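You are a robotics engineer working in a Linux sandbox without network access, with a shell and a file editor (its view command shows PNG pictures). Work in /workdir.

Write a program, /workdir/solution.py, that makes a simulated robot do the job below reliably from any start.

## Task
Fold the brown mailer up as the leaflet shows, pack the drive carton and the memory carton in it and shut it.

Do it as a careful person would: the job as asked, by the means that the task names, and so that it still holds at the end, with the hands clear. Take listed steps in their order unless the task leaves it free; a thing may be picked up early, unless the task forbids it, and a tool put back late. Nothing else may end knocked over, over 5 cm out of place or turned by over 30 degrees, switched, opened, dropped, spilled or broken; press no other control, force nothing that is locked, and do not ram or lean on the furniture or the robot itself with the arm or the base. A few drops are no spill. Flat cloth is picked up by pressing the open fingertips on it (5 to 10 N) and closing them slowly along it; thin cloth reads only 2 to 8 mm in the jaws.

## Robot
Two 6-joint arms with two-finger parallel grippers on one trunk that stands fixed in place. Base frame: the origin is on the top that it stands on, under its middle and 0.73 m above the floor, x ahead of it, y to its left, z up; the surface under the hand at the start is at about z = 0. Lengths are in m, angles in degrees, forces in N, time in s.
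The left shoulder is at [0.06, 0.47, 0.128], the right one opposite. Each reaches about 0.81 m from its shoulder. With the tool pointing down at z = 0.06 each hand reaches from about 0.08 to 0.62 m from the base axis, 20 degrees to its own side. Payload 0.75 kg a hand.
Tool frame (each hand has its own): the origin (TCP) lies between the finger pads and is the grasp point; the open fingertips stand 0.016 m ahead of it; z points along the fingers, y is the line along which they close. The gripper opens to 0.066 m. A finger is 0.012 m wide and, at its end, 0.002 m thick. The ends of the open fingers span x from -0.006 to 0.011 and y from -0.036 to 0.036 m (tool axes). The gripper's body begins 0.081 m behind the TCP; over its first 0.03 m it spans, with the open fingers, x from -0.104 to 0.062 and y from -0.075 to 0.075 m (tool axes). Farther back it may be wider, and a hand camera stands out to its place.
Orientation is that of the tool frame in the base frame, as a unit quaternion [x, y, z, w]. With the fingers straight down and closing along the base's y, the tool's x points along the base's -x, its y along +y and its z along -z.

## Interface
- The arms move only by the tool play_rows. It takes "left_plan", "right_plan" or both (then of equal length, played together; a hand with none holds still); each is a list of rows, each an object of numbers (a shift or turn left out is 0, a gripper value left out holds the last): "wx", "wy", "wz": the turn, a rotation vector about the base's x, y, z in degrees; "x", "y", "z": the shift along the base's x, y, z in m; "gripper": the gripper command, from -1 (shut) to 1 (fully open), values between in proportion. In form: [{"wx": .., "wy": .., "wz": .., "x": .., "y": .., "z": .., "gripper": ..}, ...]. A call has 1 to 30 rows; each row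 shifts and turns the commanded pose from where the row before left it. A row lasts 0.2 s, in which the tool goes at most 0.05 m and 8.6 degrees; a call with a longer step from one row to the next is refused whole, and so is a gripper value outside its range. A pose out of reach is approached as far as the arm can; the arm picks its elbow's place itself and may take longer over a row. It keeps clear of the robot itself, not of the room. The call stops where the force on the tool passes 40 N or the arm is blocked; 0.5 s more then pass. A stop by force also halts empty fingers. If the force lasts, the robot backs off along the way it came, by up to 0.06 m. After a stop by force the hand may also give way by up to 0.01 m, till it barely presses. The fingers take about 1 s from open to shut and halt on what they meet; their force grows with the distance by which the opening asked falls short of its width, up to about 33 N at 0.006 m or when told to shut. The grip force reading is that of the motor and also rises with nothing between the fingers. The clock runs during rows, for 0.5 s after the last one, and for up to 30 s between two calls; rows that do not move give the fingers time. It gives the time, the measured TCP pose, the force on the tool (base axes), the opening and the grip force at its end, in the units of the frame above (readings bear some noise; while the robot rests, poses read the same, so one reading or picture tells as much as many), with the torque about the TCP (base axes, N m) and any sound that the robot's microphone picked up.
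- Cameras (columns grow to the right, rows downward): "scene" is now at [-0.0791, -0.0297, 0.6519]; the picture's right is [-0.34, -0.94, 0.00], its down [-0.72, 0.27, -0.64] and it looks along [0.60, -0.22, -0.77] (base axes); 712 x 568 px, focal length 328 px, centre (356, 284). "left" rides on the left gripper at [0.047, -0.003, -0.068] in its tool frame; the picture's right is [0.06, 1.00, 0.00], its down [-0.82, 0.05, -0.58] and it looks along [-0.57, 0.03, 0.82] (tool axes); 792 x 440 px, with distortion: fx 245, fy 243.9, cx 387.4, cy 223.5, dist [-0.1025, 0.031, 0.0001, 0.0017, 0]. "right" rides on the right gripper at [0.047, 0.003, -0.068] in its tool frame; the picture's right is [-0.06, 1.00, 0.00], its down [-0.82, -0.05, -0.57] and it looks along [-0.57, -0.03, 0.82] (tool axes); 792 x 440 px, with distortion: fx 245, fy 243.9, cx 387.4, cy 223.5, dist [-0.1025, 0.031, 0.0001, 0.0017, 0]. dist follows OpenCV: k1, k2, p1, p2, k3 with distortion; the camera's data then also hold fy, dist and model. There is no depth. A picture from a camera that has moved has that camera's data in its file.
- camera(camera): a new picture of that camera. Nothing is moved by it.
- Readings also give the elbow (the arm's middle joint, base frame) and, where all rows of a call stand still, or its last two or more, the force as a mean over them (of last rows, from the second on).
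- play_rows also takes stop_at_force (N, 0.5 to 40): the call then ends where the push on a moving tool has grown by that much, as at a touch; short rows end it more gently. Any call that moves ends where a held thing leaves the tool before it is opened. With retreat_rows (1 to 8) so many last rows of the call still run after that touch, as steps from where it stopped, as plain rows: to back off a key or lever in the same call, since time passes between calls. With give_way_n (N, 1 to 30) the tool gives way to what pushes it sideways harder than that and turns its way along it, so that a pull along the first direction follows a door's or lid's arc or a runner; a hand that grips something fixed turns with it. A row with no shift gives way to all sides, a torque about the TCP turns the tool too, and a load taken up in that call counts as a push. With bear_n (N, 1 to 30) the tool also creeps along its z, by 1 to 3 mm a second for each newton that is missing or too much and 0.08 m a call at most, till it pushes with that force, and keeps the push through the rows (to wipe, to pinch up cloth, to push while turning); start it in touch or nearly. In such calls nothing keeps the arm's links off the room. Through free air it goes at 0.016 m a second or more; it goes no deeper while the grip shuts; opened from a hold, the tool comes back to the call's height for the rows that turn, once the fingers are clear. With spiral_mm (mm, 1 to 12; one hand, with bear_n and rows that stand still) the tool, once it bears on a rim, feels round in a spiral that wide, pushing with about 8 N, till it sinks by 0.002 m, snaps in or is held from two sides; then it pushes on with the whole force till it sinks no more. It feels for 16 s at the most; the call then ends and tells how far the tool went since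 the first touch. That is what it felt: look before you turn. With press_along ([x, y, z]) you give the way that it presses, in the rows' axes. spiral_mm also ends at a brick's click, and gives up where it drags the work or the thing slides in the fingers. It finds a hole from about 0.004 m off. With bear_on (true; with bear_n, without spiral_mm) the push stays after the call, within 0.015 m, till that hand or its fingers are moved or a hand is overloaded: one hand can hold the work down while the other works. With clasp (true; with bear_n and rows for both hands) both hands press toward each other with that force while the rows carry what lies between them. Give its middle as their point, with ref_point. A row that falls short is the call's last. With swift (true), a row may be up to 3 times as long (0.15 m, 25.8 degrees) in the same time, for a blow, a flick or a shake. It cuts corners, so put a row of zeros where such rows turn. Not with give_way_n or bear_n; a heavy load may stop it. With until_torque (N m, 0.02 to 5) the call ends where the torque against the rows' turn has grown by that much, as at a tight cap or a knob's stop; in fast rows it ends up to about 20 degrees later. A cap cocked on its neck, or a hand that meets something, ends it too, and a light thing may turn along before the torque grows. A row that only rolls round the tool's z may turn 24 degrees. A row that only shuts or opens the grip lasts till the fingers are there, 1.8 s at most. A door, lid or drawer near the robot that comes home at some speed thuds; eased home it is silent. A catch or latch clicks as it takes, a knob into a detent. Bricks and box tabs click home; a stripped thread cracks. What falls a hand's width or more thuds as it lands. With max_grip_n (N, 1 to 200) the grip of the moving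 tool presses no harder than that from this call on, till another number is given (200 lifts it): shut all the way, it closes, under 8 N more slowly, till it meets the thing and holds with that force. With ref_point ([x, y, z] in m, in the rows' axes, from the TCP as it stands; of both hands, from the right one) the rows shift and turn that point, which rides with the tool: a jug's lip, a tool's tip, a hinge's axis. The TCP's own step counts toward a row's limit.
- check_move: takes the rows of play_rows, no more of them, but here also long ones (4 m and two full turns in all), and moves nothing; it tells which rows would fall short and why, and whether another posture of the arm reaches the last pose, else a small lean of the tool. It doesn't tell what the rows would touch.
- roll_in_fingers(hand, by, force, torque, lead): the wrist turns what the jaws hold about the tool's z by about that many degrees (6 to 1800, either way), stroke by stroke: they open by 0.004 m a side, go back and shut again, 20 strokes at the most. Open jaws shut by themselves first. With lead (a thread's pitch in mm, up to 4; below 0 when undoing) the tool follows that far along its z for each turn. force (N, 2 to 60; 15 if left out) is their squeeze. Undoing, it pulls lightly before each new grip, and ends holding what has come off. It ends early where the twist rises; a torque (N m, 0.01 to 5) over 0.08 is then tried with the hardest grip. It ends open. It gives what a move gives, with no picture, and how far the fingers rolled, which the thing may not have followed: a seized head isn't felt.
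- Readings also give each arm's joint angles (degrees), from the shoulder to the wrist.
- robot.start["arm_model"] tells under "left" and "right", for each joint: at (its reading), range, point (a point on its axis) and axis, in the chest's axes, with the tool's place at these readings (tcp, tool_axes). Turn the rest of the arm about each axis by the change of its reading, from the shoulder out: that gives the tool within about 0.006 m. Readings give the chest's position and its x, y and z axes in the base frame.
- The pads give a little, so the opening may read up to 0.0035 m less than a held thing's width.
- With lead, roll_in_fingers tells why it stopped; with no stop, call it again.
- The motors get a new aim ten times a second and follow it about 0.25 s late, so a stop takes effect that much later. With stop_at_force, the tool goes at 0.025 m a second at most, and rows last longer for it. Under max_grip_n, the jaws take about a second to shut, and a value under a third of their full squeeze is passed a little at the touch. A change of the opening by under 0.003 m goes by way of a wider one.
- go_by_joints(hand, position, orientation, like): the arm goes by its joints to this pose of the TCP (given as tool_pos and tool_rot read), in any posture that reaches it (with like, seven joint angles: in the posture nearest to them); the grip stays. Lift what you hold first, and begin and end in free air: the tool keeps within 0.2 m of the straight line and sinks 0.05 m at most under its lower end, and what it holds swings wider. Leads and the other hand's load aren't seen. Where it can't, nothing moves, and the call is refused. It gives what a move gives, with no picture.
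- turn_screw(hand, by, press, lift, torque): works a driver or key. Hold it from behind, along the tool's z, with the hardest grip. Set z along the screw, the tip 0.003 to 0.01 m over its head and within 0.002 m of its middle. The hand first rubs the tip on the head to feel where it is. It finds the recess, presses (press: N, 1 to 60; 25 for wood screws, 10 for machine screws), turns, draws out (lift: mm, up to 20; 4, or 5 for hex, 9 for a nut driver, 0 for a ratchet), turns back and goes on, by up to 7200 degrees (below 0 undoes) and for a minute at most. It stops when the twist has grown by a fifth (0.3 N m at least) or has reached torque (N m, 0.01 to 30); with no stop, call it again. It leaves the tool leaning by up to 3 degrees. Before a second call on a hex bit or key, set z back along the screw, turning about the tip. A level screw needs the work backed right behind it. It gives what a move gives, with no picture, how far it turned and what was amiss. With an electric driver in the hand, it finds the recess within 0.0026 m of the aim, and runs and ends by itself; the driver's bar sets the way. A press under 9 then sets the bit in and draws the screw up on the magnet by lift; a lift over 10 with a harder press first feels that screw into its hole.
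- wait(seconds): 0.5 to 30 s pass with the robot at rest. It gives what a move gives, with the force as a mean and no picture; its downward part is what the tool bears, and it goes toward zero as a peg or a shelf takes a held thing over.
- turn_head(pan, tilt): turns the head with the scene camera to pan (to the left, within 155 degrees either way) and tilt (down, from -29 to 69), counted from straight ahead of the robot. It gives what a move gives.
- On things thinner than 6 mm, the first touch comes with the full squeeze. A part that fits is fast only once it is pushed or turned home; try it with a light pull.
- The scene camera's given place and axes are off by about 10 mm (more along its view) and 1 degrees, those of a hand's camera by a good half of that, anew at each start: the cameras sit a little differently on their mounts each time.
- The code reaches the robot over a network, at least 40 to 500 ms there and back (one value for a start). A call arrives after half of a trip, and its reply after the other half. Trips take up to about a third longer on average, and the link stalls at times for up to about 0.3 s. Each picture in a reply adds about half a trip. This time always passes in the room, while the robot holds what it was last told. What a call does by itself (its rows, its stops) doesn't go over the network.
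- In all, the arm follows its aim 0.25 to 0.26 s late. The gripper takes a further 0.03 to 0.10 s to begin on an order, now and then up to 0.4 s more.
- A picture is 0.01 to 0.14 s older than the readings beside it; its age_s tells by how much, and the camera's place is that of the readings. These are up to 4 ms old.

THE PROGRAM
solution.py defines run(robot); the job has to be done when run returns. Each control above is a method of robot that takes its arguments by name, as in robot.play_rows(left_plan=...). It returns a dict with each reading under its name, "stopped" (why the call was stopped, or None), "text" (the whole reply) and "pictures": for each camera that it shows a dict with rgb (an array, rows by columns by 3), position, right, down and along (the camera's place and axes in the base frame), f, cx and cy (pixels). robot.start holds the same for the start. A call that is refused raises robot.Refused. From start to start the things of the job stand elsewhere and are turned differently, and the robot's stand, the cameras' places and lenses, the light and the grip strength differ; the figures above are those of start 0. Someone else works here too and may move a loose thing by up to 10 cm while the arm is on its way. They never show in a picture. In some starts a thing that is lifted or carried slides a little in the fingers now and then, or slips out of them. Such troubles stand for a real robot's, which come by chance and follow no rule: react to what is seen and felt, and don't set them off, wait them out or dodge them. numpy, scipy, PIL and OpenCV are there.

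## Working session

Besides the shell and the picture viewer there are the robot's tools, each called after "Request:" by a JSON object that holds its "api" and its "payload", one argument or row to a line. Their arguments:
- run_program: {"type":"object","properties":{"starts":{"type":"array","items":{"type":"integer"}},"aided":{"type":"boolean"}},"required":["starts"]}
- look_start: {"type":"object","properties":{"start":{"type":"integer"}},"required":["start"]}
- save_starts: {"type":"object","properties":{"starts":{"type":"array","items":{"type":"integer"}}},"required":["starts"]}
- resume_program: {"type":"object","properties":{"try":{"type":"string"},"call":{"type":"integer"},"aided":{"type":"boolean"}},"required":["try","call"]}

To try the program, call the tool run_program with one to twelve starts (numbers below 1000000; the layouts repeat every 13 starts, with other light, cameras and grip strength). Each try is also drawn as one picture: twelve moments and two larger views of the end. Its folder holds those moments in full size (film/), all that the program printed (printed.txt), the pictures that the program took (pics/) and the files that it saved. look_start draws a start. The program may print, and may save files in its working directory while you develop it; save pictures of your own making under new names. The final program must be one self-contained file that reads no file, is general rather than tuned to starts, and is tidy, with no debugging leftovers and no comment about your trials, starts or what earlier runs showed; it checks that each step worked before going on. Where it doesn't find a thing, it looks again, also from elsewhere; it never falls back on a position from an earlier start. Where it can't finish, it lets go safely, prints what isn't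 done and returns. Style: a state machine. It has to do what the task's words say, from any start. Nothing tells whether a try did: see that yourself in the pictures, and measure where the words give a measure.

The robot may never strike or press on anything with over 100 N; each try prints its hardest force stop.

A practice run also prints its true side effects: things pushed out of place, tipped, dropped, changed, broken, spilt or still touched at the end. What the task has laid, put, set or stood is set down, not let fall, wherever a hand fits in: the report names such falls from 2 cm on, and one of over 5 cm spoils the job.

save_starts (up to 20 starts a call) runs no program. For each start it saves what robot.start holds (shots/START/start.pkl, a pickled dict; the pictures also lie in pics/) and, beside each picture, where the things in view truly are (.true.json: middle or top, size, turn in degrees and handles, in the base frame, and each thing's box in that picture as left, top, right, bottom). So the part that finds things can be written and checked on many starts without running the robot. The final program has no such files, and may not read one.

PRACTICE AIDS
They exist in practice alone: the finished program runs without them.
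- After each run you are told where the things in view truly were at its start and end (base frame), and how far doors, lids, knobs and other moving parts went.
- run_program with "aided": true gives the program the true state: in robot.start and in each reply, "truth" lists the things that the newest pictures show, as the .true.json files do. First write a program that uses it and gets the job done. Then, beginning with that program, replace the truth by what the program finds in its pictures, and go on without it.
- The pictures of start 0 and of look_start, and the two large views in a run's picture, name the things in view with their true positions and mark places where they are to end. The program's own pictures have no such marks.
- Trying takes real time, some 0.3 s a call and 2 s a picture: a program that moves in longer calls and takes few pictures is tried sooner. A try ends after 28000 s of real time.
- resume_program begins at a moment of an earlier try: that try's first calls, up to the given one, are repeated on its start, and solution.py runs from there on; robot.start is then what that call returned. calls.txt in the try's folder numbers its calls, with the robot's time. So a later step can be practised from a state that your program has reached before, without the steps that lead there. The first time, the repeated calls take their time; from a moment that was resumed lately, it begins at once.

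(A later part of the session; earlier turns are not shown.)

```bash
cd /workdir; cat src/blank.py; cat src/dev.py; cat dev/dry.py; cat dev/lg.sh dev/show.sh
```

```text
# ---------------------------------------------------------------- the mailer
# Box frame: origin under the middle of the floor, x toward the front wall, y to the left.
# Its measures are in mm and degrees. A side is +1 (left) or -1 (right).

def panels():
    """Each panel of the flat blank: the panel it hangs on, its crease's axis and place, and its
    outline, which runs from one end of that crease round to the other."""
    def mirrored(half):
        return half + [(x, -y) for x, y in reversed(half)]

    table = {
        "floor": (None, X, (0, 0), mirrored([(-59, 98), (59, 98)])),
        "front": ("floor", -Y, (59, 0), mirrored([(59, 95), (122, 95)])),
        "back": ("floor", Y, (-59, 0), mirrored([(-59, 95), (-122, 95)])),
        "lid": ("back", Y, (-122, 0), mirrored([(-122, 86.8), (-236.3, 86.8)])),
        "flap": ("lid", Y, (-236.3, 0), mirrored([(-236.3, 82), (-276, 82), (-289, 77), (-294, 64)])),
    }
    ear = [(61, 95), (61, 149), (105, 149), (120, 124), (120, 95)]
    wing = [(-123, 86.8), (-132, 111), (-147, 127), (-168, 141), (-212, 141), (-230, 86.8)]
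    for side in (1, -1):
        for name, parent, crease, outline in (
                ("front ear", "front", 95, ear),
                ("back ear", "back", 95, [(-x, y) for x, y in ear]),
                ("wing", "lid", 86.8, wing),
                ("outer", "floor", 98, [(-59, 98), (-59, 161), (59, 161), (59, 98)]),
                ("top", ("outer", side), 161, [(-57, 161), (-57, 168), (57, 168), (57, 161)]),
                ("inner", ("top", side), 168, [(-56, 168), (-54, 231), (54, 231), (56, 168)])):
            table[name, side] = (parent, side * X, (0, side * crease), [(x, side * y) for x, y in outline])
    return table


PANELS = panels()
CREASES = [name for name in PANELS if name != "floor"]
HALF = 1.5      # half the card's thickness


def folded(name, angles):
    """Carries a panel from the flat blank to where the creases' angles put it."""
    parent, axis, crease, _ = PANELS[name]
    own = turn(axis, angles.get(name, 0), np.array([*crease, HALF]) / 1000)
    return own if parent is None else folded(parent, angles) @ own


def box_of(shape):
    """The box frame of a shape: a dict with the creases' angles, the place (x, y, yaw) that the floor
    would have if it lay on the table, and how it is tipped (tilt, roll, lift) about its back crease."""
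    crease = np.array([-59, 0, HALF]) / 1000
    return (on_table(shape["x"] / 1000, shape["y"] / 1000, shape["yaw"]) @ pose((0, 0, shape.get("lift", 0) / 1000))
            @ turn(X, shape.get("roll", 0), crease) @ turn(-Y, shape.get("tilt", 0), crease))


def frames_of(shape):
    """Where each panel of a shape is, in the base frame."""
    frames = {"floor": box_of(shape)}
    for name in CREASES:
        parent, axis, crease, _ = PANELS[name]
        frames[name] = frames[parent] @ turn(axis, shape.get(name, 0), np.array([*crease, HALF]) / 1000)
    return np.array(list(frames.values()))


def pieces():
    """The blank's cut edges and creases in short pieces: panel, middle, direction, way out of the panel."""
    rows = []
    for index, (name, (_, _, _, outline)) in enumerate(PANELS.items()):
        corners = np.array(outline, float)
        children = [PANELS[child][3] for child in CREASES if PANELS[child][0] == name]
        for number, (a, b) in enumerate(zip(corners, np.roll(corners, -1, axis=0))):
            length = np.linalg.norm(b - a)
            along = (b - a) / length
            out = np.array([along[1], -along[0]])
            out *= np.sign(out @ (a - corners.mean(0)))
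            own_crease = number == len(corners) - 1 and name != "floor"
            if length < 10 or any(abs((child[0] - a) @ out) + abs((child[-1] - a) @ out) < 1 for child in children):
                continue
            count = round(length / 11)
            rows += [(index, [*(a + (b - a) * (step + 0.5) / count), HALF], [*along, 0], [*out, 0], own_crease)
                     for step in range(count)]
    panel, middle, along, out, crease = map(np.array, zip(*rows))
    return panel, middle / 1000, along, out, crease


PIECE_PANEL, PIECE_MIDDLE, PIECE_ALONG, PIECE_OUT, PIECE_IS_CREASE = pieces()


def edges_seen(shape, eye):
    """The pieces that an eye sees of a shape, and where each shows on its panel."""
    frames = frames_of(shape)
    eyes = np.einsum("pji,pj->pi", frames[:, :3, :3], eye - frames[:, :3, 3])
    sight = eyes[PIECE_PANEL] - PIECE_MIDDLE
    on_face = PIECE_IS_CREASE | ((sight * PIECE_OUT).sum(1) < 0)
    spots = PIECE_MIDDLE + np.outer(on_face * np.sign(sight[:, 2]), Z) * HALF / 1000
    points = np.einsum("nij,nj->ni", frames[PIECE_PANEL, :3, :3], spots) + frames[PIECE_PANEL, :3, 3]
    seen = np.ones(len(points), bool)
    for index, (frame, local_eye, panel) in enumerate(zip(frames, eyes, PANELS.values())):
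        local = (points - frame[:3, 3]) @ frame[:3, :3]
        share = (HALF / 1000 - local[:, 2]) / (local_eye[2] - local[:, 2] + 1e-9)
        hit = (local + share[:, None] * (local_eye - local))[:, :2] * 1000
        corners = np.array(panel[3], float)
        sides = np.roll(corners, -1, axis=0) - corners
        inward = sides[:, 0] * (hit[:, None, 1] - corners[:, 1]) - sides[:, 1] * (hit[:, None, 0] - corners[:, 0])
        inside = (inward > 0).all(1) | (inward < 0).all(1)
        behind = (share * np.linalg.norm(local_eye - local, axis=1) > 0.003) & (share < 1)
        seen &= ~(inside & behind & (PIECE_PANEL != index))
    return np.flatnonzero(seen), spots[seen]


# ---------------------------------------------------------------- DEV ONLY
import pickle, os, sys, glob, time, inspect, copy
np.set_printoptions(precision=1, suppress=True, linewidth=200)
LOG = open('log.txt', 'w'); DRY = 'dry' in os.getcwd(); VERBOSE = set(); FINE = {}; CAMS = []
def log(*a): LOG.write(" ".join(map(str, a)) + "\n"); LOG.flush()
NAMES = {'front wall': 'front', 'back wall': 'back', 'lid': 'lid', 'tuck flap': 'flap'}
for w, sd in (('left', -1), ('right', 1)):
    for a, b in (('inner wall', 'inner'), ('wall top', 'top'), ('outer wall', 'outer'), ('front ear', 'front ear'), ('back ear', 'back ear'), ('lid wing', 'wing')): NAMES[w + ' ' + a] = (b, sd)
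def short(k): return {'front': 'F', 'back': 'B', 'lid': 'Lid', 'flap': 'Flap'}.get(k, k) if isinstance(k, str) else 'rl'[k[1] > 0] + '.' + {'inner': 'in', 'outer': 'S', 'front ear': 'fe', 'back ear': 'be', 'wing': 'w'}.get(k[0], k[0])
def true_shape(truth):
    d = {t['name']: t for t in truth}; s = {NAMES[n[13:]]: t['now'] for n, t in d.items() if n[13:] in NAMES}
    if 'brown mailer' in d:
        m = d['brown mailer']; yaw = m['yaw'] - 90; ax = [t['axis'] for n, t in d.items() if n[13:] in ('front wall', 'back wall', 'lid', 'tuck flap')]; s['roll'] = 0
        if ax: a = np.array(ax[0]) * np.sign(ax[0][1]); yaw = np.degrees(np.arctan2(-a[0], a[1])); s['roll'] = np.degrees(np.arcsin(a[2]))
        s.update(x=0, y=0, lift=0, yaw=yaw, tilt=m['tilt']); o = (np.array(m['centre']) - apply(box_of(s), (0, 0, .0015))) * 1e3; s.update(x=o[0], y=o[1], lift=o[2])
    return s
def where():
    f = [x for x in inspect.stack(0) if x.frame.f_locals.get('self').__class__.__name__ == 'DevJob' and x.lineno < DEV_LINE and x.function not in ('look', 'approach', 'carry', 'stroke', 'lean', 'tip', 'park', 'step', 'run')]
    return '%s+%d' % (f[0].function, f[0].lineno - f[0].frame.f_code.co_firstlineno) if f else '?'
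DEV_LINE = inspect.currentframe().f_lineno
class DevRig(Rig):
    n = 0; grips = {}; truth = []; depth = 0; job = None; clock = 0
    def call(self, name, **a):
        w = where() if name == 'play_rows' and FINE and not DRY else ''
        for key, (size, cams) in FINE.items():
            if w and re.fullmatch(key, w):
                plans = {k: v for k, v in a.items() if k.endswith('_plan')}; n = len(next(iter(plans.values())))
                for i in range(0, n, size):
                    r = self.call1(name, **{**a, **{k: v[i:i + size] for k, v in plans.items()}}); inv = np.linalg.inv(self.job.box); I = lambda v: str(np.round(v).astype(int))
                    out = [h[0].upper() + I(apply(inv @ m.tool, TIP) * 1e3) + 'F' + I(m.force @ self.job.box[:3, :3]) + 'o%.0f' % (m.opening * 1e3) for h, m in self.arms.items() if h + '_plan' in plans or h == self.job.holder]
                    for c in cams: self.call1('camera', camera=HAND[self.job.side] if c == 'w' else 'scene')
                    T = true_shape(self.truth); log(self.n, '  fine', w, i + size, *out, brief(T), *['%s=%.0f' % (short(k), T[k]) for k in CREASES if k in T and abs(T[k] - self.job.told.get(k, 0)) > 1.2]); self.job.told.update({k: v for k, v in T.items() if abs(v - self.job.told.get(k, 0)) > 1.2})
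                    if r['stopped']: r['stopped'] = re.sub(r'row (\d+)', lambda m: 'row %d' % (int(m[1]) + i), r['stopped']); break
                return r
        return self.call1(name, **a)
    def call1(self, name, **a):
        r = Rig.call(self, name, **a); self.n += 1; self.clock = r.get('clock', self.clock); self.grips = {h: r.get(h + '_grasp_force', self.grips.get(h, 0)) for h in HANDS}
        if name == 'camera' and r.get('truth'): self.truth = r['truth'] if a['camera'] == 'scene' else self.truth + r['truth']
        if name == 'camera' and r.get('truth') and self.job.state not in ('survey',) and 'left wall' not in self.job.to_do:
            T = true_shape(r['truth'])
            for t in r['truth']:
                if 'carton' in t['name'] and 'x' in T:
                    p = np.r_[apply(np.linalg.inv(box_of(T)), t['centre']) * 1e3, (t['yaw'] - T['yaw'] + 90) % 180 - 90, t['tilt']]
                    if abs(p[1]) < 90 and np.abs(p - self.job.told.get(t['name'], 0)).max() > 1.4: self.job.told[t['name']] = p; log(self.n, '   carton', t['name'][:3], p.round().astype(int))
        s = [l for l in r['text'].split('\n') if 'heard' in l or 'reach' in l or 'backed' in l]
        if r['stopped'] or s: log(self.n, '!!', where(), re.sub(r'\(the readings[^)]*\)|; the commanded pose is now the measured one', '', r['stopped'] or '')[:230], [l[:70] for l in s], *([np.array(r[h + '_wrist_force']) for h in HANDS] if r['stopped'] else []))
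        return r
    def move(self, paths, *a, **k):
        self.depth += 1
        try: r = Rig.move(self, paths, *a, **k)
        finally: self.depth -= 1
        if not self.depth: self.report({*paths, *(k.get('grip') or {})})
        return r
    def place(self, paths, *a, **k):
        self.depth += 1
        try: Rig.place(self, paths, *a, **k)
        finally: self.depth -= 1; self.report(paths)
    def report(self, hands):
        inv = np.linalg.inv(self.job.box); out = []
        for h in sorted({*hands, *([self.job.holder] if self.job.holder and self.job.state in VERBOSE else [])}):
            a = self.arms[h]; p = apply(inv @ a.tool, TIP) * 1e3; g = apply(inv @ a.goal, TIP) * 1e3; I = lambda v: str(np.round(v).astype(int))
            out += [h[0].upper() + I(p), 'e' + I(p - g), *(['r' + I(np.degrees(spin_of(a.tool[:3, :3] @ a.goal[:3, :3].T)) @ self.job.box[:3, :3])] if h == self.job.holder else []), 'F' + I(a.force @ self.job.box[:3, :3]), 'o%.1f' % (a.opening * 1e3) + ('/%.0f' % self.grips.get(h, 0) if .001 < a.opening < .012 else '')] + ([I(np.degrees(a.joints))] if DRY else [])
        log(self.n, 'mv', where(), *out)
        if self.job.state in VERBOSE and not DRY:
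            self.call('camera', camera='scene')
            for h in CAMS: self.call('camera', camera=h)
            T = true_shape(self.truth); log(self.n, '   true', brief(T), *['%s=%.0f' % (short(k), T[k]) for k in CREASES if k in T and abs(T[k] - self.job.told.get(k, 0)) > 1.5]); self.job.told.update(T)
def brief(s): return '(%.0f %.0f y%.1f t%.0f l%.0f r%.0f)' % tuple(s.get(k, 0) for k in ('x', 'y', 'yaw', 'tilt', 'lift', 'roll'))
_Rig = Rig
class DevJob(Job):
    state = ''; gauge = np.eye(4)
    def __init__(self, robot):
        Job.__init__(self, robot); self.rig.__class__ = DevRig; self.rig.job = self; self.told = {}
    def step(self, state):
        self.state = state; log(self.rig.n, '==', state, 'clock %.0f' % self.rig.clock); self.save(); nxt = Job.step(self, state)
        if state == 'survey' and not DRY:
            T = true_shape(self.rig.truth); log('cal', *[np.degrees(a.offset) for a in self.arms.values()], brief(self.shape), brief(T))
            if 'x' in T: self.gauge = self.box @ np.linalg.inv(box_of({**T, 'lift': 0, 'tilt': 0, 'roll': 0}))
        if nxt in getattr(self, 'until', ()): self.state = nxt; self.save(); log(self.rig.n, '== until', nxt); return 'done'
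        return nxt
    def look(self, spread, expect=None, hands=(), scan=None, **k):
        if DRY:
            self.shape.update(expect or {}); self.fit = 1; self.views = [0, 0]
            for n in scan or {}:
                if n not in (expect or {}): self.shape[n] = 23
            return 0
        guess = {**self.shape, **(expect or {})}
        seen = []; view = Eyes.view.__get__(self.eyes); self.eyes.view = lambda n: (seen.append(view(n)), seen[-1])[1]
        try: return Job.look(self, spread, expect, hands, scan, **k)
        finally:
            del self.eyes.view; T = true_shape(self.rig.truth); S = self.shape; out = []
            if 'x' in T: e = np.linalg.inv(self.gauge @ box_of(T)) @ self.box; out = ['err', (apply(e, (0, 0, .03)) * 1e3 - [0, 0, 30]).round().astype(int), np.degrees(spin_of(e[:3, :3])).round().astype(int)]
            log(self.rig.n, 'look', where(), 'fit %.2f' % self.fit, brief(S), *out, *['%s=%s/%.0f' % (short(k), '%.0f' % T[k] if k in T else '?', S.get(k, 0)) for k in CREASES if k in (scan or {}) or k in T and (abs(T[k] - self.told.get(k, 0)) > 2.5 or k in spread and abs(T[k] - S.get(k, 0)) > 4)])
            self.told.update(T); pickle.dump(dict(holder=self.holder and (self.held_panel, self.grasp, self.arms[self.holder].tool), cameras=[v.camera for v in seen], guess=guess, spread=spread, scan=scan, hands=hands, shape=S, true=T, gauge=self.gauge, errors=self.eyes.errors, mounts=self.eyes.mounts, offsets={h: a.offset for h, a in self.arms.items()}, joints={h: a.read_joints for h, a in self.arms.items()}, where=where()), open('look_%03d.pkl' % self.rig.n, 'wb'))
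    def save(self):
        d = lambda o, *no: {k: v for k, v in o.__dict__.items() if k not in no}
        pickle.dump((d(self, 'rig', 'arms', 'eyes', 'until', 'views'), d(self.rig, 'robot', 'arms', 'job'), {h: d(a) for h, a in self.arms.items()}, d(self.eyes, 'rig')), open('ck_%s.pkl' % self.rig.n, 'wb'))
    @classmethod
    def load(cls, robot, run, tag):
        def make(c, d): o = c.__new__(c); o.__dict__.update(d); return o
        j, r, arms, e = pickle.load(open(glob.glob('/workdir/runs/%s/ck_%s.pkl' % (run, tag))[0], 'rb'))
        self = make(cls, j); self.rig = make(DevRig, r); self.rig.robot = robot; self.rig.job = self; self.arms = self.rig.arms = {h: make(Arm, a) for h, a in arms.items()}; self.eyes = make(Eyes, e); self.eyes.rig = self.rig
        return self
def go(robot, run=None, tag=None, until=(), verbose=(), fine={}, cams=()):
    FINE.update(fine); CAMS.extend(cams)
    if not DRY and robot.start.get('clock', 0) > 0:
        def off(f):
            j, r, arms, e = pickle.load(open(f, 'rb'))
            return abs(r.get('clock', 0) - robot.start['clock']) / 3 + sum(np.linalg.norm(arms[h]['reading'][:3, 3] - robot.start[h + '_tool_pos']) for h in HANDS) * 1e3
        f = min(sorted(glob.glob('/workdir/runs/%s*/ck_*.pkl' % (run or '')), reverse=True), key=off); run, tag = f.split('/')[-2], f.split('_')[-1][:-4]; log('resumed', run, tag, 'off %.1f' % off(f))
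    VERBOSE.update(verbose); job = DevJob.load(robot, run, tag) if run else DevJob(robot); job.until = until
    try: job.run(job.state or 'survey')
    finally: log(job.rig.n, '== end clock %.0f' % job.rig.clock)
    return job
_print = print
def print(*a): log('PRINT', *a); _print(*a)
#!/usr/bin/env python3
"""dry run of solution.py on a perfect robot: reach, wrist singularity, hand clearance"""
import sys,os,pickle,glob,numpy as np
from scipy.spatial.transform import Rotation as Rot
os.makedirs('/tmp/dry',exist_ok=True); os.chdir('/tmp/dry'); sys.path.insert(0,'/workdir')
import solution as S
def hull(op):
    h=op/2
    parts=[]
    for s in (-1,1):
        parts.append(np.array([(x,s*y,z) for z,xs,ys in ((.016,(-.003,.009),(h,h+.002)),(-.06,(-.028,.028),(h,h+.034))) for x in xs for y in ys]))
    box=lambda xs,ys,zs: np.array([(x,y,z) for x in xs for y in ys for z in zs])
    parts+=[box((-.02,.02),(-.075,.075),(-.072,-.108)),box((-.125,-.07),(-.023,.023),(-.08,-.135)),box((.03,.062),(-.012,.012),(-.06,-.09)),box((-.035,.035),(-.035,.035),(-.108,-.26))]
    return parts
def cloud(op):
    u=np.linspace(0,1,5); W=np.array([[a*b*c for a in (1-i,i) for b in (1-j,j) for c in (1-k,k)] for i in u for j in u for k in u])
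    return np.concatenate([W@p for p in hull(op)])
from scipy.spatial import cKDTree
PN=['f-','f+','rail','d405','cam','wrist']
import cv2
G=[(i,(x/1e3,y/1e3,.0015)) for i,p in enumerate(S.PANELS.values()) for x in range(-294,123,5) for y in range(-230,231,5) if cv2.pointPolygonTest(np.float32(p[3]),(x,y),False)>=0]
GP=np.array([g[0] for g in G]); GX=np.array([g[1] for g in G])
class Dry:
    Refused=RuntimeError
    def __init__(s): s.start=pickle.load(open('/workdir/shots/8/start.pkl','rb')); s.rig=None
    def __getattr__(s,n): return lambda **a: dict(text='',stopped=None,pictures={a.get('camera'):None})
def call(self,name,**a):
    self.n+=1
    if name=='play_rows':
        rows={h:a.get(h+'_plan') for h in S.HANDS}; n=max(len(r or []) for r in rows.values()); pitch={}; extra=set(); Fr=S.frames_of(self.job.shape); tree=cKDTree(np.einsum('nij,nj->ni',Fr[GP,:3,:3],GX)+Fr[GP,:3,3]); gap=1; low={}; elb={}
        for h in S.HANDS:
            arm=self.arms[h]
            if not hasattr(arm,'sim'): arm.sim=arm.reading.copy()
        for i in range(n):
            C={}
            for h in S.HANDS:
                arm=self.arms[h]
                if rows[h]:
                    r=rows[h][i]; g=lambda *k: np.array([r.get(x,0.) for x in k])
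                    arm.sim=S.pose(arm.sim[:3,3]+g('x','y','z'),S.spin(np.radians(g('wx','wy','wz')))@arm.sim[:3,:3])
                    if 'gripper' in r: arm.opening=(r['gripper']+1)/2*.066
                    arm.read_joints=arm.solve(arm.sim,arm.read_joints); arm.reading=arm.chain(arm.read_joints)[0]
                    pitch[h]=min(pitch.get(h,999),abs(np.degrees(arm.read_joints[4])))
                q=arm.read_joints; ey=abs(S.apply(S.turn(arm.axes[0],np.degrees(q[0]-arm.zero[0]),arm.points[0])@S.turn(arm.axes[1],np.degrees(q[1]-arm.zero[1]),arm.points[1]),arm.points[2])[1])*1e3
                if rows[h]: elb[h]=max(elb.get(h,0),ey)
                C[h]=S.apply(arm.tool,cloud(arm.opening)); low[h]=min(low.get(h,1),C[h][250:,2].min())
            if self.job.holder: self.arms[self.job.holder].force=np.array([0,0,1.2*self.job.sink])
            for h in S.HANDS:
                if rows[h]:
                    dp=(np.hypot(C[h][:,0],C[h][:,1])-.03).min()
                    if dp<.025: extra.add('%s post'%h)
                    if self.job.state in ('fold_ears','raise_side','roll_inner','press_tabs','fetch','stow','fold_wings','fold_flap','shut_lid','grip_front') and h!=self.job.holder or S.where().startswith('park'):
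                        d,j=tree.query(C[h][250:]); k=d.argmin()
                        if d[k]<.007: extra.add('%s.%s/%s'%(h[0],PN[2+k//125],S.short(list(S.PANELS)[GP[j[k]]])))
            d,j=cKDTree(C['left']).query(C['right']); k=d.argmin()
            if d[k]<gap: gap=d[k]; who='L.%s/R.%s row %d/%d'%(PN[j[k]//125],PN[k//125],i,n)
        w=sorted(extra)
        for h in pitch:
            arm=self.arms[h]; q=np.degrees(arm.read_joints); m=np.minimum(q-np.degrees(arm.range[:,0]),np.degrees(arm.range[:,1])-q)
            if elb[h]>497: w.append('%s elbow %.0f'%(h,elb[h]))
            if pitch[h]<14: w.append('%s pitch %.0f'%(h,pitch[h]))
            if m.min()<5 or q[2]>165: w.append('%s limit %s'%(h,q.round()))
            if low[h]<.012: w.append('%s body low %.0f'%(h,low[h]*1e3))
        if gap<float(os.environ.get('GAP',.02)): w.append('gap %.0f %s'%(gap*1e3,who))
        if w: S.log(self.n,'WARN',S.where(),*w)
    return dict(text='',stopped=None,pictures={a.get('camera'):None})
S.DevRig.call=call; S.Arm.FRICTION=S.Arm.FRICTION*0; S.require=lambda c,p:None
LAY=dict(x=331,y=2,yaw=-7.7) if len(sys.argv)<3 else dict(zip(('x','y','yaw'),map(float,sys.argv[2:5])))
S.Eyes.view=lambda s,n: type('V',(),{})(); S.Eyes.register=lambda *a:0; S.Eyes.calibrate=lambda s,v,b:dict(LAY); S.hunt_shape=lambda *a:[dict(LAY)]; S.agreement=lambda *a:1
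S.find_carton=lambda v,c,*a: S.on_table(*{'d':(.315,-.391),'m':(.216,-.375)}['dm'[c.hue<100]],81); S.Job.in_box=lambda s,c,p: s.state=='stow'; S.Job.is_loaded=lambda s: s.load is not None
S.brown_cover=lambda v,s,e:-abs(s[e]-80); S.DevJob.save=lambda s:None; S.Job.flap_in_hand=lambda s:100
_l=S.DevJob.load.__func__
def load(cls,*a):
    g=_l(cls,*a)
    for arm in g.arms.values(): arm.command=arm.reading; arm.lag=arm.lag*0; arm.aim=arm.joints
    return g
S.DevJob.load=classmethod(load)
S.run(Dry()); print(open('log.txt').read() if sys.argv[1:2]==['v'] else ''.join(l for l in open('log.txt') if 'WARN' in l or 'PRINT' in l) or 'ok')
#!/bin/bash
# lg.sh [regex] [run prefix]
r=${2:-$(ls /workdir/runs | tail -1 | cut -c1-3)}
for d in /workdir/runs/${r}*; do echo "#### $(basename $d)"; grep -E "${1:-.}" $d/log.txt | sed -E 's/  */ /g; s/\[ /[/g'; grep -A22 Traceback $d/printed.txt | tail -8; done
#!/bin/bash
# show.sh run state nth count
awk "/== $2/{c++} c>=$3{print; n++} n>$4{exit}" /workdir/runs/$1/log.txt | sed -E 's/  */ /g; s/\[ /[/g' | cut -c1-${W:-200}
```

```bash
cd /workdir; cat src/see.py
```

```text
# ---------------------------------------------------------------- seeing

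WAYS = 12      # so many directions of edges are told apart


@lru_cache(maxsize=None)
def edge_filters(size, width):
    """Spectra of filters, one for each direction: the real part answers to a line, the other to a step."""
    v, u = np.meshgrid(*(np.fft.fftfreq(count, width / count) for count in size), indexing="ij")
    filters = []
    for angle in np.arange(WAYS) * np.pi / WAYS:
        along, across = u * np.cos(angle) + v * np.sin(angle), v * np.cos(angle) - u * np.sin(angle)
        bell = np.exp(-np.minimum(across ** 2 / 2 + along ** 2 / 12, 50))
        step, line = bell * np.sin(1.6 * across), bell * np.cos(1.6 * across)
        step -= 0.5 * bell * across * (step * across).sum() / (bell * across ** 2).sum()
        line -= bell * line.sum() / bell.sum()
        filters.append(fft2(np.complex64(line / np.abs(line).sum() + 1j * step / np.abs(step).sum())))
    return filters


def camera_of(picture):
    axes = np.c_[picture["right"], picture["down"], picture["along"]]
    return pose(picture["position"], Rotation.from_matrix(axes).as_matrix())


class View:
    """A picture, with maps of how well an edge of card in each direction would explain each pixel."""

    def __init__(self, picture):
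        self.picture, self.rgb = picture, picture["rgb"]
        self.given = self.camera = camera_of(picture)
        logs = np.log(self.rgb.astype(np.float32) + 6)
        light, warmth = (logs[..., 0] + logs[..., 1]) / 2, logs[..., 0] - logs[..., 2]
        soft_light, soft_warmth = cv2.GaussianBlur(light, (0, 0), 1), cv2.GaussianBlur(warmth, (0, 0), 1)
        warm = soft_warmth > 0.55 * np.percentile(soft_warmth, 85)
        dark = soft_light < np.median(light[warm]) - np.where(warm, 1.1, 0.55)
        hidden = cv2.dilate(cv2.morphologyEx(np.uint8(dark), cv2.MORPH_OPEN, np.ones((3, 3))), np.ones((9, 9))) > 0
        bare = cv2.dilate(np.uint8(warm), np.ones((3, 3))) == 0
        lit = warm & (soft_light > np.median(light[warm]) - 0.3)
        self.brown = ~lit & (soft_warmth > np.median(soft_warmth[lit]) + 0.08)      # the card's outer face
        width = 1.7 if "dist" in picture else 1.2
        size = tuple(next_fast_len(count) for count in light.shape)
        light, warmth = fft2(light, size), fft2(warmth, size)
        energy = np.array([np.sqrt(np.abs(ifft2(light * fine)) ** 2 + ifft2(warmth * coarse).imag ** 2)
                           for fine, coarse in zip(edge_filters(size, width), edge_filters(size, 1.7 * width))])
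        energy = energy[:, :warm.shape[0], :warm.shape[1]]
        self.hidden = np.pad(hidden[5:-5, 5:-5], 5, constant_values=True)
        usual = np.median(energy[:, ::3, ::3][:, (warm & ~self.hidden)[::3, ::3]])
        self.energy = np.uint8(np.minimum(energy * (8 / usual * ~(self.hidden | bare)).astype(np.float32), 255))
        self.maps = {}

    def worth(self, blur):
        """Log odds of an edge within so many pixels, in 64ths and from -2 on."""
        if blur not in self.maps:
            odds = np.uint8(128 + 64 * np.log(np.clip(np.arange(256) / (16 + 0.8 * blur), 0.6, 4)))
            layers = [cv2.LUT(cv2.dilate(layer, np.ones((blur // 2 * 2 + 1,) * 2)), odds) for layer in self.energy]
            self.maps[blur] = np.array([cv2.GaussianBlur(np.where(self.hidden, np.uint8(128), layer), (0, 0), 0.5 + 0.6 * blur)
                                        for layer in layers])
        return self.maps[blur]

    def project(self, points):
        """Pixels of points given in the camera's frame."""
        picture = self.picture
        depth = np.maximum(points[..., 2], 1e-3)
        x, y = points[..., 0] / depth, points[..., 1] / depth
        if "dist" in picture:
            k1, k2, p1, p2 = map(float, picture["dist"][:4])
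            square = x * x + y * y
            radial = 1 + k1 * square + k2 * square ** 2
            x, y = (x * radial + 2 * p1 * x * y + p2 * (square + 2 * x * x),
                    y * radial + 2 * p2 * x * y + p1 * (square + 2 * y * y))
        return np.stack([picture["f"] * x + picture["cx"], picture.get("fy", picture["f"]) * y + picture["cy"]], -1)

    def on_level(self, pixels, height):
        """Where on a level plane the pixels lie; far away for those above the horizon."""
        picture = self.picture
        lens = np.array([[picture["f"], 0, picture["cx"]], [0, picture.get("fy", picture["f"]), picture["cy"]], [0, 0, 1]])
        rays = cv2.undistortPoints(pixels[:, None], lens, np.array(picture.get("dist", np.zeros(5)), float))[:, 0]
        rays = np.c_[rays, np.ones(len(rays))] @ self.camera[:3, :3].T
        return self.camera[:2, 3] + rays[:, :2] * (height - self.camera[2, 3]) / np.minimum(rays[:, 2:], -1e-3)


class Sketch:
    """The edges that one view should show, and how they move with the unknowns."""

    def __init__(self, view, models, steps):
        """models: the shape and the camera's pose as they stand, then after a step in each unknown."""
        self.view = view
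        shape, camera = models[0]
        seen, spots = edges_seen(shape, camera[:3, 3])

        def in_camera(frames, camera, spots):
            frames = (np.linalg.inv(camera) @ frames)[PIECE_PANEL[seen]]
            return np.einsum("nij,nj->ni", frames[:, :3, :3], spots) + frames[:, :3, 3]

        frames = frames_of(shape)
        points = in_camera(frames, camera, spots)
        pixels = view.project(points)
        along = view.project(in_camera(frames, camera, spots + 0.005 * PIECE_ALONG[seen])) - pixels
        length = np.linalg.norm(along, axis=1)
        size = np.array(view.rgb.shape[1::-1])
        keep = (points[:, 2] > 0.03) & (length > 0.8) & (np.abs(pixels - size / 2) < size / 2 + 30).all(1)
        moved = [in_camera(frames if other is shape else frames_of(other), eye, spots) for other, eye in models[1:]]
        self.slopes = np.float32((np.reshape(moved, (len(moved), len(points), 3)) - points)[:, keep] / steps)
        self.points, self.panels = np.float32(points[keep]), PIECE_PANEL[seen][keep]
        along = along[keep] / length[keep, None]
        self.across = along[:, ::-1] * [-1, 1]
        self.ways = np.round(np.arctan2(along[:, 1], along[:, 0]) / np.pi * WAYS).astype(int) % WAYS
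        beside, ahead = (np.abs(pixels[keep] @ way.T - (pixels[keep] * way).sum(1)) for way in (self.across, along))
        self.shares = 1 / np.float32((beside < 2.5) & (ahead < 1.1 * length[keep]) & (np.abs(along @ along.T) > 0.95)).sum(1)

    def pixels(self, changes):
        return self.view.project(self.points + np.tensordot(np.float32(changes), self.slopes, 1))

    def worth(self, changes, blur):
        """How well each piece fits the picture after each of the changes; pieces that coincide share their worth."""
        maps = self.view.worth(blur)
        u, v = np.moveaxis(np.clip(self.pixels(changes) + 0.5, 0, np.float32(maps.shape[:0:-1]) - 1).astype(int), -1, 0)
        return (maps[self.ways, v, u] / np.float32(64) - 2) * self.shares

    def nearest_edges(self, reach):
        """For each piece the strongest edge within reach, in pixels across it, and a weight for it."""
        offsets = np.arange(-reach - 1, reach + 1.1)
        spots = self.view.project(self.points)[:, None] + offsets[:, None] * self.across[:, None]
        profile = np.zeros(spots.shape[:2])
        for way in set(self.ways):
            u, v = np.moveaxis(spots[self.ways == way], -1, 0)
            profile[self.ways == way] = map_coordinates(self.view.energy[way], [v, u], float, order=1) / 8
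        low, peak, high = profile[:, :-2], profile[:, 1:-1], profile[:, 2:]
        is_peak = (peak >= low) & (peak >= high) & (np.minimum(low, high) > 0)
        best = np.arange(len(peak)), (is_peak * np.minimum(peak, 8) / (1 + (offsets[1:-1] / reach) ** 2)).argmax(1)
        low, peak, high = low[best], peak[best], high[best]
        shift = offsets[1:-1][best[1]] + 0.5 * (low - high) / np.minimum(low - 2 * peak + high, -1e-6)
        return shift * is_peak[best], is_peak[best] * np.clip((peak - 1.5) / 3, 0, 1)


def sketches(views, model, values):
    """model(values) gives the shape and the camera's pose for each view; values count standard deviations."""
    step = 0.02
    models = [model(values)] + [model(values + step * unit) for unit in np.eye(len(values))]
    return [Sketch(view, [each[index] for each in models], step) for index, view in enumerate(views)]


def linearised(misfits, values):
    """The misfits at some values, and how they grow with each."""
    here = misfits(values)
    return here, np.transpose([misfits(values + 0.1 * unit) - here for unit in np.eye(len(values))]) / 0.1


def no_misfits(_):
    return np.zeros(0)


def search(views, model, values, blurs, width=1.0, misfits=no_misfits, count=1500):
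    """Evolves a crowd of guesses toward the values that fit the pictures best."""
    random = np.random.default_rng(0)
    scatter = width * np.eye(len(values))
    for blur in blurs:
        drawn, origin = sketches(views, model, values), values
        here, growth = linearised(misfits, values)
        for _ in range(3):
            crowd = values + random.standard_normal((count, len(values))) @ scatter
            worth = sum(sketch.worth(crowd - origin, blur).sum(1) for sketch in drawn) - (crowd ** 2).sum(1)
            worth -= ((here + (crowd - origin) @ growth.T) ** 2).sum(1)
            best = crowd[np.argsort(-worth)[:count // 40]]
            weights = np.log(len(best) + 1) - np.log(np.arange(len(best)) + 1)
            values = weights @ best / weights.sum()
            spread = np.cov((best - values).T).reshape(scatter.shape)
            scatter = np.linalg.cholesky(0.75 * spread + 0.25 * scatter.T @ scatter).T
    return values


def refine(views, model, values, reaches=(3, 2, 2), misfits=no_misfits):
    """Draws the model onto the nearest edges."""
    for reach in reaches:
        slopes, shifts, weights = [], [], []
        for sketch in sketches(views, model, values):
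            shift, weight = sketch.nearest_edges(reach)
            moves = sketch.pixels(0.1 * np.eye(len(values))) - sketch.view.project(sketch.points)
            slopes.append((moves * sketch.across).sum(2).T / 0.1)
            shifts.append(shift)
            weights.append(weight)
        slopes, shifts, weights = map(np.concatenate, (slopes, shifts, weights))
        here, growth = linearised(misfits, values)
        change = np.zeros(len(values))
        for _ in range(8):
            trust = 0.5 * weights / (1 + ((shifts - slopes @ change) / (0.4 * reach)) ** 2)
            normal = slopes.T @ (trust[:, None] * slopes) + growth.T @ growth + np.eye(len(values))
            change = np.linalg.solve(normal, slopes.T @ (trust * shifts) - growth.T @ here - values)
        values = values + change
    return values


def evidence(views, shape, blur=0):
    """The log odds that the views show a shape."""
    return sum(Sketch(view, [(shape, view.camera)], 1).worth(np.zeros(0), blur).sum() for view in views)


def agreement(views, shape):
    """About 1 where the views show the shape, and near 0 where they do not."""
    drawn = [Sketch(view, [(shape, view.camera)], 1) for view in views]
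    count = sum(sketch.shares[sketch.worth(np.zeros(0), 0) != 0].sum() for sketch in drawn)
    return evidence(views, shape) / max(count, 35)


def brown_cover(view, shape, name):
    """How many more pixels within a panel's outline have the colour of the card's outer face than not."""
    corners = np.array([(x, y, HALF) for x, y in PANELS[name][3]]) / 1000
    pixels = view.project(apply(np.linalg.inv(view.camera) @ box_of(shape) @ folded(name, shape), corners))
    within = cv2.fillPoly(np.zeros(view.brown.shape, np.uint8), [np.int32(pixels.round())], 1) > 0
    return view.brown[within].sum() - (~view.brown & ~view.hidden)[within].sum()


def fit_shape(views, shape, spread, doubts=no_misfits):
    """The shape near the given one that fits the views, and a score for it. Spread tells how far each
    measure may be off; doubts gives a shape's misfits with what else is known, in standard deviations."""
    def varied(values):
        return {**shape, **{name: shape.get(name, 0) + value * spread[name] for name, value in zip(spread, values)}}

    def model(values):
        other = varied(values)
        return [(other, view.camera) for view in views]

    def misfits(values):
        return doubts(varied(values))

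    start = least_squares(lambda values: np.r_[values, misfits(values)], np.zeros(len(spread)), ftol=0.01).x
    fits = [refine(views, model, values, misfits=misfits)
            for values in (start, search(views, model, start, (7, 4, 3, 2), 1.3, misfits), search(views, model, start, (3, 2), 0.7, misfits))]
    scores = [evidence(views, varied(values)) - (np.r_[values, misfits(values)] ** 2).sum() for values in fits]
    return varied(fits[np.argmax(scores)]), max(scores)


def hunt_shape(views, shape, reach, swing):
    """The likeliest places of a shape anywhere within reach (mm) and swing (degrees) of the given one."""
    steps = np.arange(-reach, reach + 1, 7.0)
    shifts = np.array([(x, y) for x in steps for y in steps])
    found = []
    for yaw in shape["yaw"] + np.arange(-swing, swing + 1, 3.0):
        turned = {**shape, "yaw": yaw}
        models = [turned, {**turned, "x": shape["x"] + 1}, {**turned, "y": shape["y"] + 1}]
        worth = sum(Sketch(view, [(each, view.camera) for each in models], 1).worth(shifts, 3).sum(1) for view in views)
        x, y = shifts[worth.argmax()]
        found.append((worth.max(), {**turned, "x": shape["x"] + x, "y": shape["y"] + y}))
    return [each for _, each in sorted(found, key=lambda pair: -pair[0])[:3]]


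def carton_pixels(view, carton):
    """The pixels (u, v) of the largest patch in a carton's colour, with those of its white label."""
    hue, saturation, value = np.moveaxis(cv2.cvtColor(cv2.GaussianBlur(view.rgb, (0, 0), 0.7), cv2.COLOR_RGB2HSV), -1, 0)
    tinted = np.abs(hue.astype(int) - carton.hue) < 20
    colour = cv2.medianBlur(np.uint8(tinted & (saturation > 95) & (value > 25)), 3)
    white = (saturation < 100) & (value > 0.8 * np.percentile(value, 85))
    _, patches = cv2.connectedComponents(cv2.morphologyEx(colour | white, cv2.MORPH_CLOSE, np.ones((5, 5))))
    v, u = np.nonzero(colour)
    near = np.linalg.norm(view.on_level(np.c_[u, v] + 0.0, 0) - [0.25, -0.1], axis=1) < 0.5 if len(u) else []
    counts = np.bincount(patches[v, u][near], minlength=1)
    v, u = np.nonzero((patches == counts.argmax()) & (counts.max() > 40))
    return np.c_[u, v] + 0.0


def find_carton(view, carton, level):
    """The frame of a carton's foot, x along it, from its outline; None if the view does not show it whole."""
    pixels, top, eye = carton_pixels(view, carton), level + carton.height / 1000, view.camera[:3, 3]
    if not len(pixels):
        return None
    points = view.on_level(pixels, top) * 1000
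    ways = np.transpose(cos_sin(np.arange(0, 360, 7.5)))
    inner = (np.abs(pixels - np.divide(view.rgb.shape[1::-1], 2)) < np.divide(view.rgb.shape[1::-1], 2) - 3).all(1)
    ways = ways[inner[(points @ ways.T).argmax(0)]]         # where the picture's border does not cut the outline
    reach = (points @ ways.T).max(0)
    corners = np.array([(x, y, 0) for x in (-0.5, 0.5) for y in (-0.5, 0.5)]) * [carton.length, carton.width, 0]

    def misses(place):
        upper = apply(turn(Z, place[2]), corners)[:, :2] + place[:2]
        lower = upper + (1000 * eye[:2] - upper) * (top - level) / (eye[2] - level)
        return (np.r_[upper, lower] @ ways.T).max(0) - reach

    if len(ways) < 24:
        return None
    middle, size, yaw = cv2.minAreaRect(np.float32(points))
    fit = least_squares(misses, (*middle, yaw + 90 * (size[1] > size[0])), loss="soft_l1")
    if np.abs(fit.fun).mean() > 2 + 2500 * eye[2] / view.picture["f"]:
        return None
    return pose((0, 0, level)) @ on_table(*fit.x[:2] / 1000, fit.x[2])


def nudge(values, shift, degrees):
    """A small move, from six values that count so many mm and degrees."""
    return pose(values[:3] * shift / 1000, spin(np.radians(values[3:6] * degrees)))


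def fingertip_corners(views):
    """Pixels of the two corners of each open fingertip."""
    light = np.median([view.rgb.max(2) for view in views], 0).astype(np.float32)
    light = cv2.resize(light, None, fx=4, fy=4)[400:1040, 800:2340]
    dark = np.uint8(light < np.mean(np.percentile(light, [10, 70])))
    fingers = sorted(cv2.findContours(dark, cv2.RETR_EXTERNAL, cv2.CHAIN_APPROX_NONE)[0], key=cv2.contourArea)[-2:]
    if len(fingers) < 2:
        raise Failed("the fingertips do not show in the hand's pictures")
    corners = []
    for finger, inward in zip(sorted(fingers, key=lambda finger: finger[:, 0, 0].mean()), (1, -1)):
        finger = finger[:, 0] + [800, 400]
        corners += [finger[np.argmax(finger @ [0.45 * inward, -1])], finger[np.argmax(finger @ [inward, 0.1])]]
    return (np.array(corners) + 0.5) / 4 - 0.5


class Eyes:
    """The three cameras, and what is known of their errors."""
    FINGERTIPS = np.array([(x, y, 0.016) for y in (-0.033, 0.033) for x in (0.008, -0.002)])

    def __init__(self, rig):
        self.rig = rig
        self.mounts = {hand: np.linalg.inv(arm.reading) @ camera_of(rig.robot.start["pictures"][hand])
                       for hand, arm in rig.arms.items()}
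        self.errors = {name: np.eye(4) for name in ("scene", *HANDS)}

    def view(self, name):
        view = View(self.rig.call("camera", camera=name)["pictures"][name])
        view.name = name
        if name in HANDS:
            arm = self.rig.arms[name]
            view.joints = arm.solve(view.given @ np.linalg.inv(self.mounts[name]), arm.read_joints)
        view.camera = self.camera(view, {hand: arm.offset for hand, arm in self.rig.arms.items()}, self.errors)
        return view

    def camera(self, view, offsets, errors):
        if view.name not in HANDS:
            return view.given @ errors[view.name]
        tool = self.rig.arms[view.name].chain(view.joints + offsets[view.name])[0]
        return tool @ self.mounts[view.name] @ errors[view.name]

    def calibrate(self, views, blank):
        """Finds the errors of joints and cameras from views of the flat blank, and gives its place."""
        def unpack(values):
            shape = {name: blank[name] + value * size for name, value, size in zip(("x", "y", "yaw"), values, (12, 12, 2))}
            offsets = {hand: np.radians(part * [1, 1, 1, 2, 2, 3.5]) for hand, part in zip(HANDS, values[3:15].reshape(2, 6))}
            errors = {name: nudge(part, size, size / 9) for name, part, size in zip(self.errors, values[15:].reshape(3, 6), (9, 5, 5))}
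            return shape, offsets, errors

        def model(values):
            shape, offsets, errors = unpack(values)
            return [(shape, self.camera(view, offsets, errors)) for view in views]

        def fingertip_misses(values):
            errors = unpack(values)[2]
            return np.ravel([view.project(apply(np.linalg.inv(self.mounts[hand] @ errors[hand]), self.FINGERTIPS)) - pixels
                             for hand, (view, pixels) in fingertips.items()])

        def misses(values):
            apart = [np.linalg.inv(found) @ np.linalg.inv(box_of(shape)) @ camera for found, (shape, camera) in zip(alone, model(values))]
            return np.r_[np.ravel([np.r_[each[:3, 3] / 0.002, spin_of(each[:3, :3]) / 0.007] for each in apart]),
                         fingertip_misses(values), values / 2]

        by_hand = {hand: [view for view in views if view.name == hand] for hand in HANDS}
        fingertips = {hand: (own[0], fingertip_corners(own)) for hand, own in by_hand.items()}
        alone = [np.linalg.inv(box_of(blank)) @ self.register(view, blank) for view in views]
        values = least_squares(misses, np.zeros(33), loss="cauchy", f_scale=2, ftol=1e-3).x
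        values = refine(views, model, values, (5, 3, 2, 2), lambda values: 2.5 * fingertip_misses(values))
        shape, offsets, self.errors = unpack(values)
        for hand, arm in self.rig.arms.items():
            arm.offset = offsets[hand]
            arm.aim = arm.joints
        for view in views:
            view.camera = self.camera(view, offsets, self.errors)
        return shape

    @staticmethod
    def register(view, shape):
        """Where the camera must be for one view to show the shape."""
        blurs, degrees = ((20, 12, 7, 4), 2.5) if view.name in HANDS else ((5, 3), 0.7)

        def model(values):
            return [(shape, view.camera @ nudge(values, 9, degrees))]

        values = refine([view], model, search([view], model, np.zeros(6), blurs))
        view.maps.clear()
        return model(values)[0][1]
```

```bash
cd /workdir; ls runs | grep ^088
```

```text
088_start13
088_start14
088_start15
088_start17
088_start18
088_start20
088_start22
088_start24
088_start25
088_start29
```

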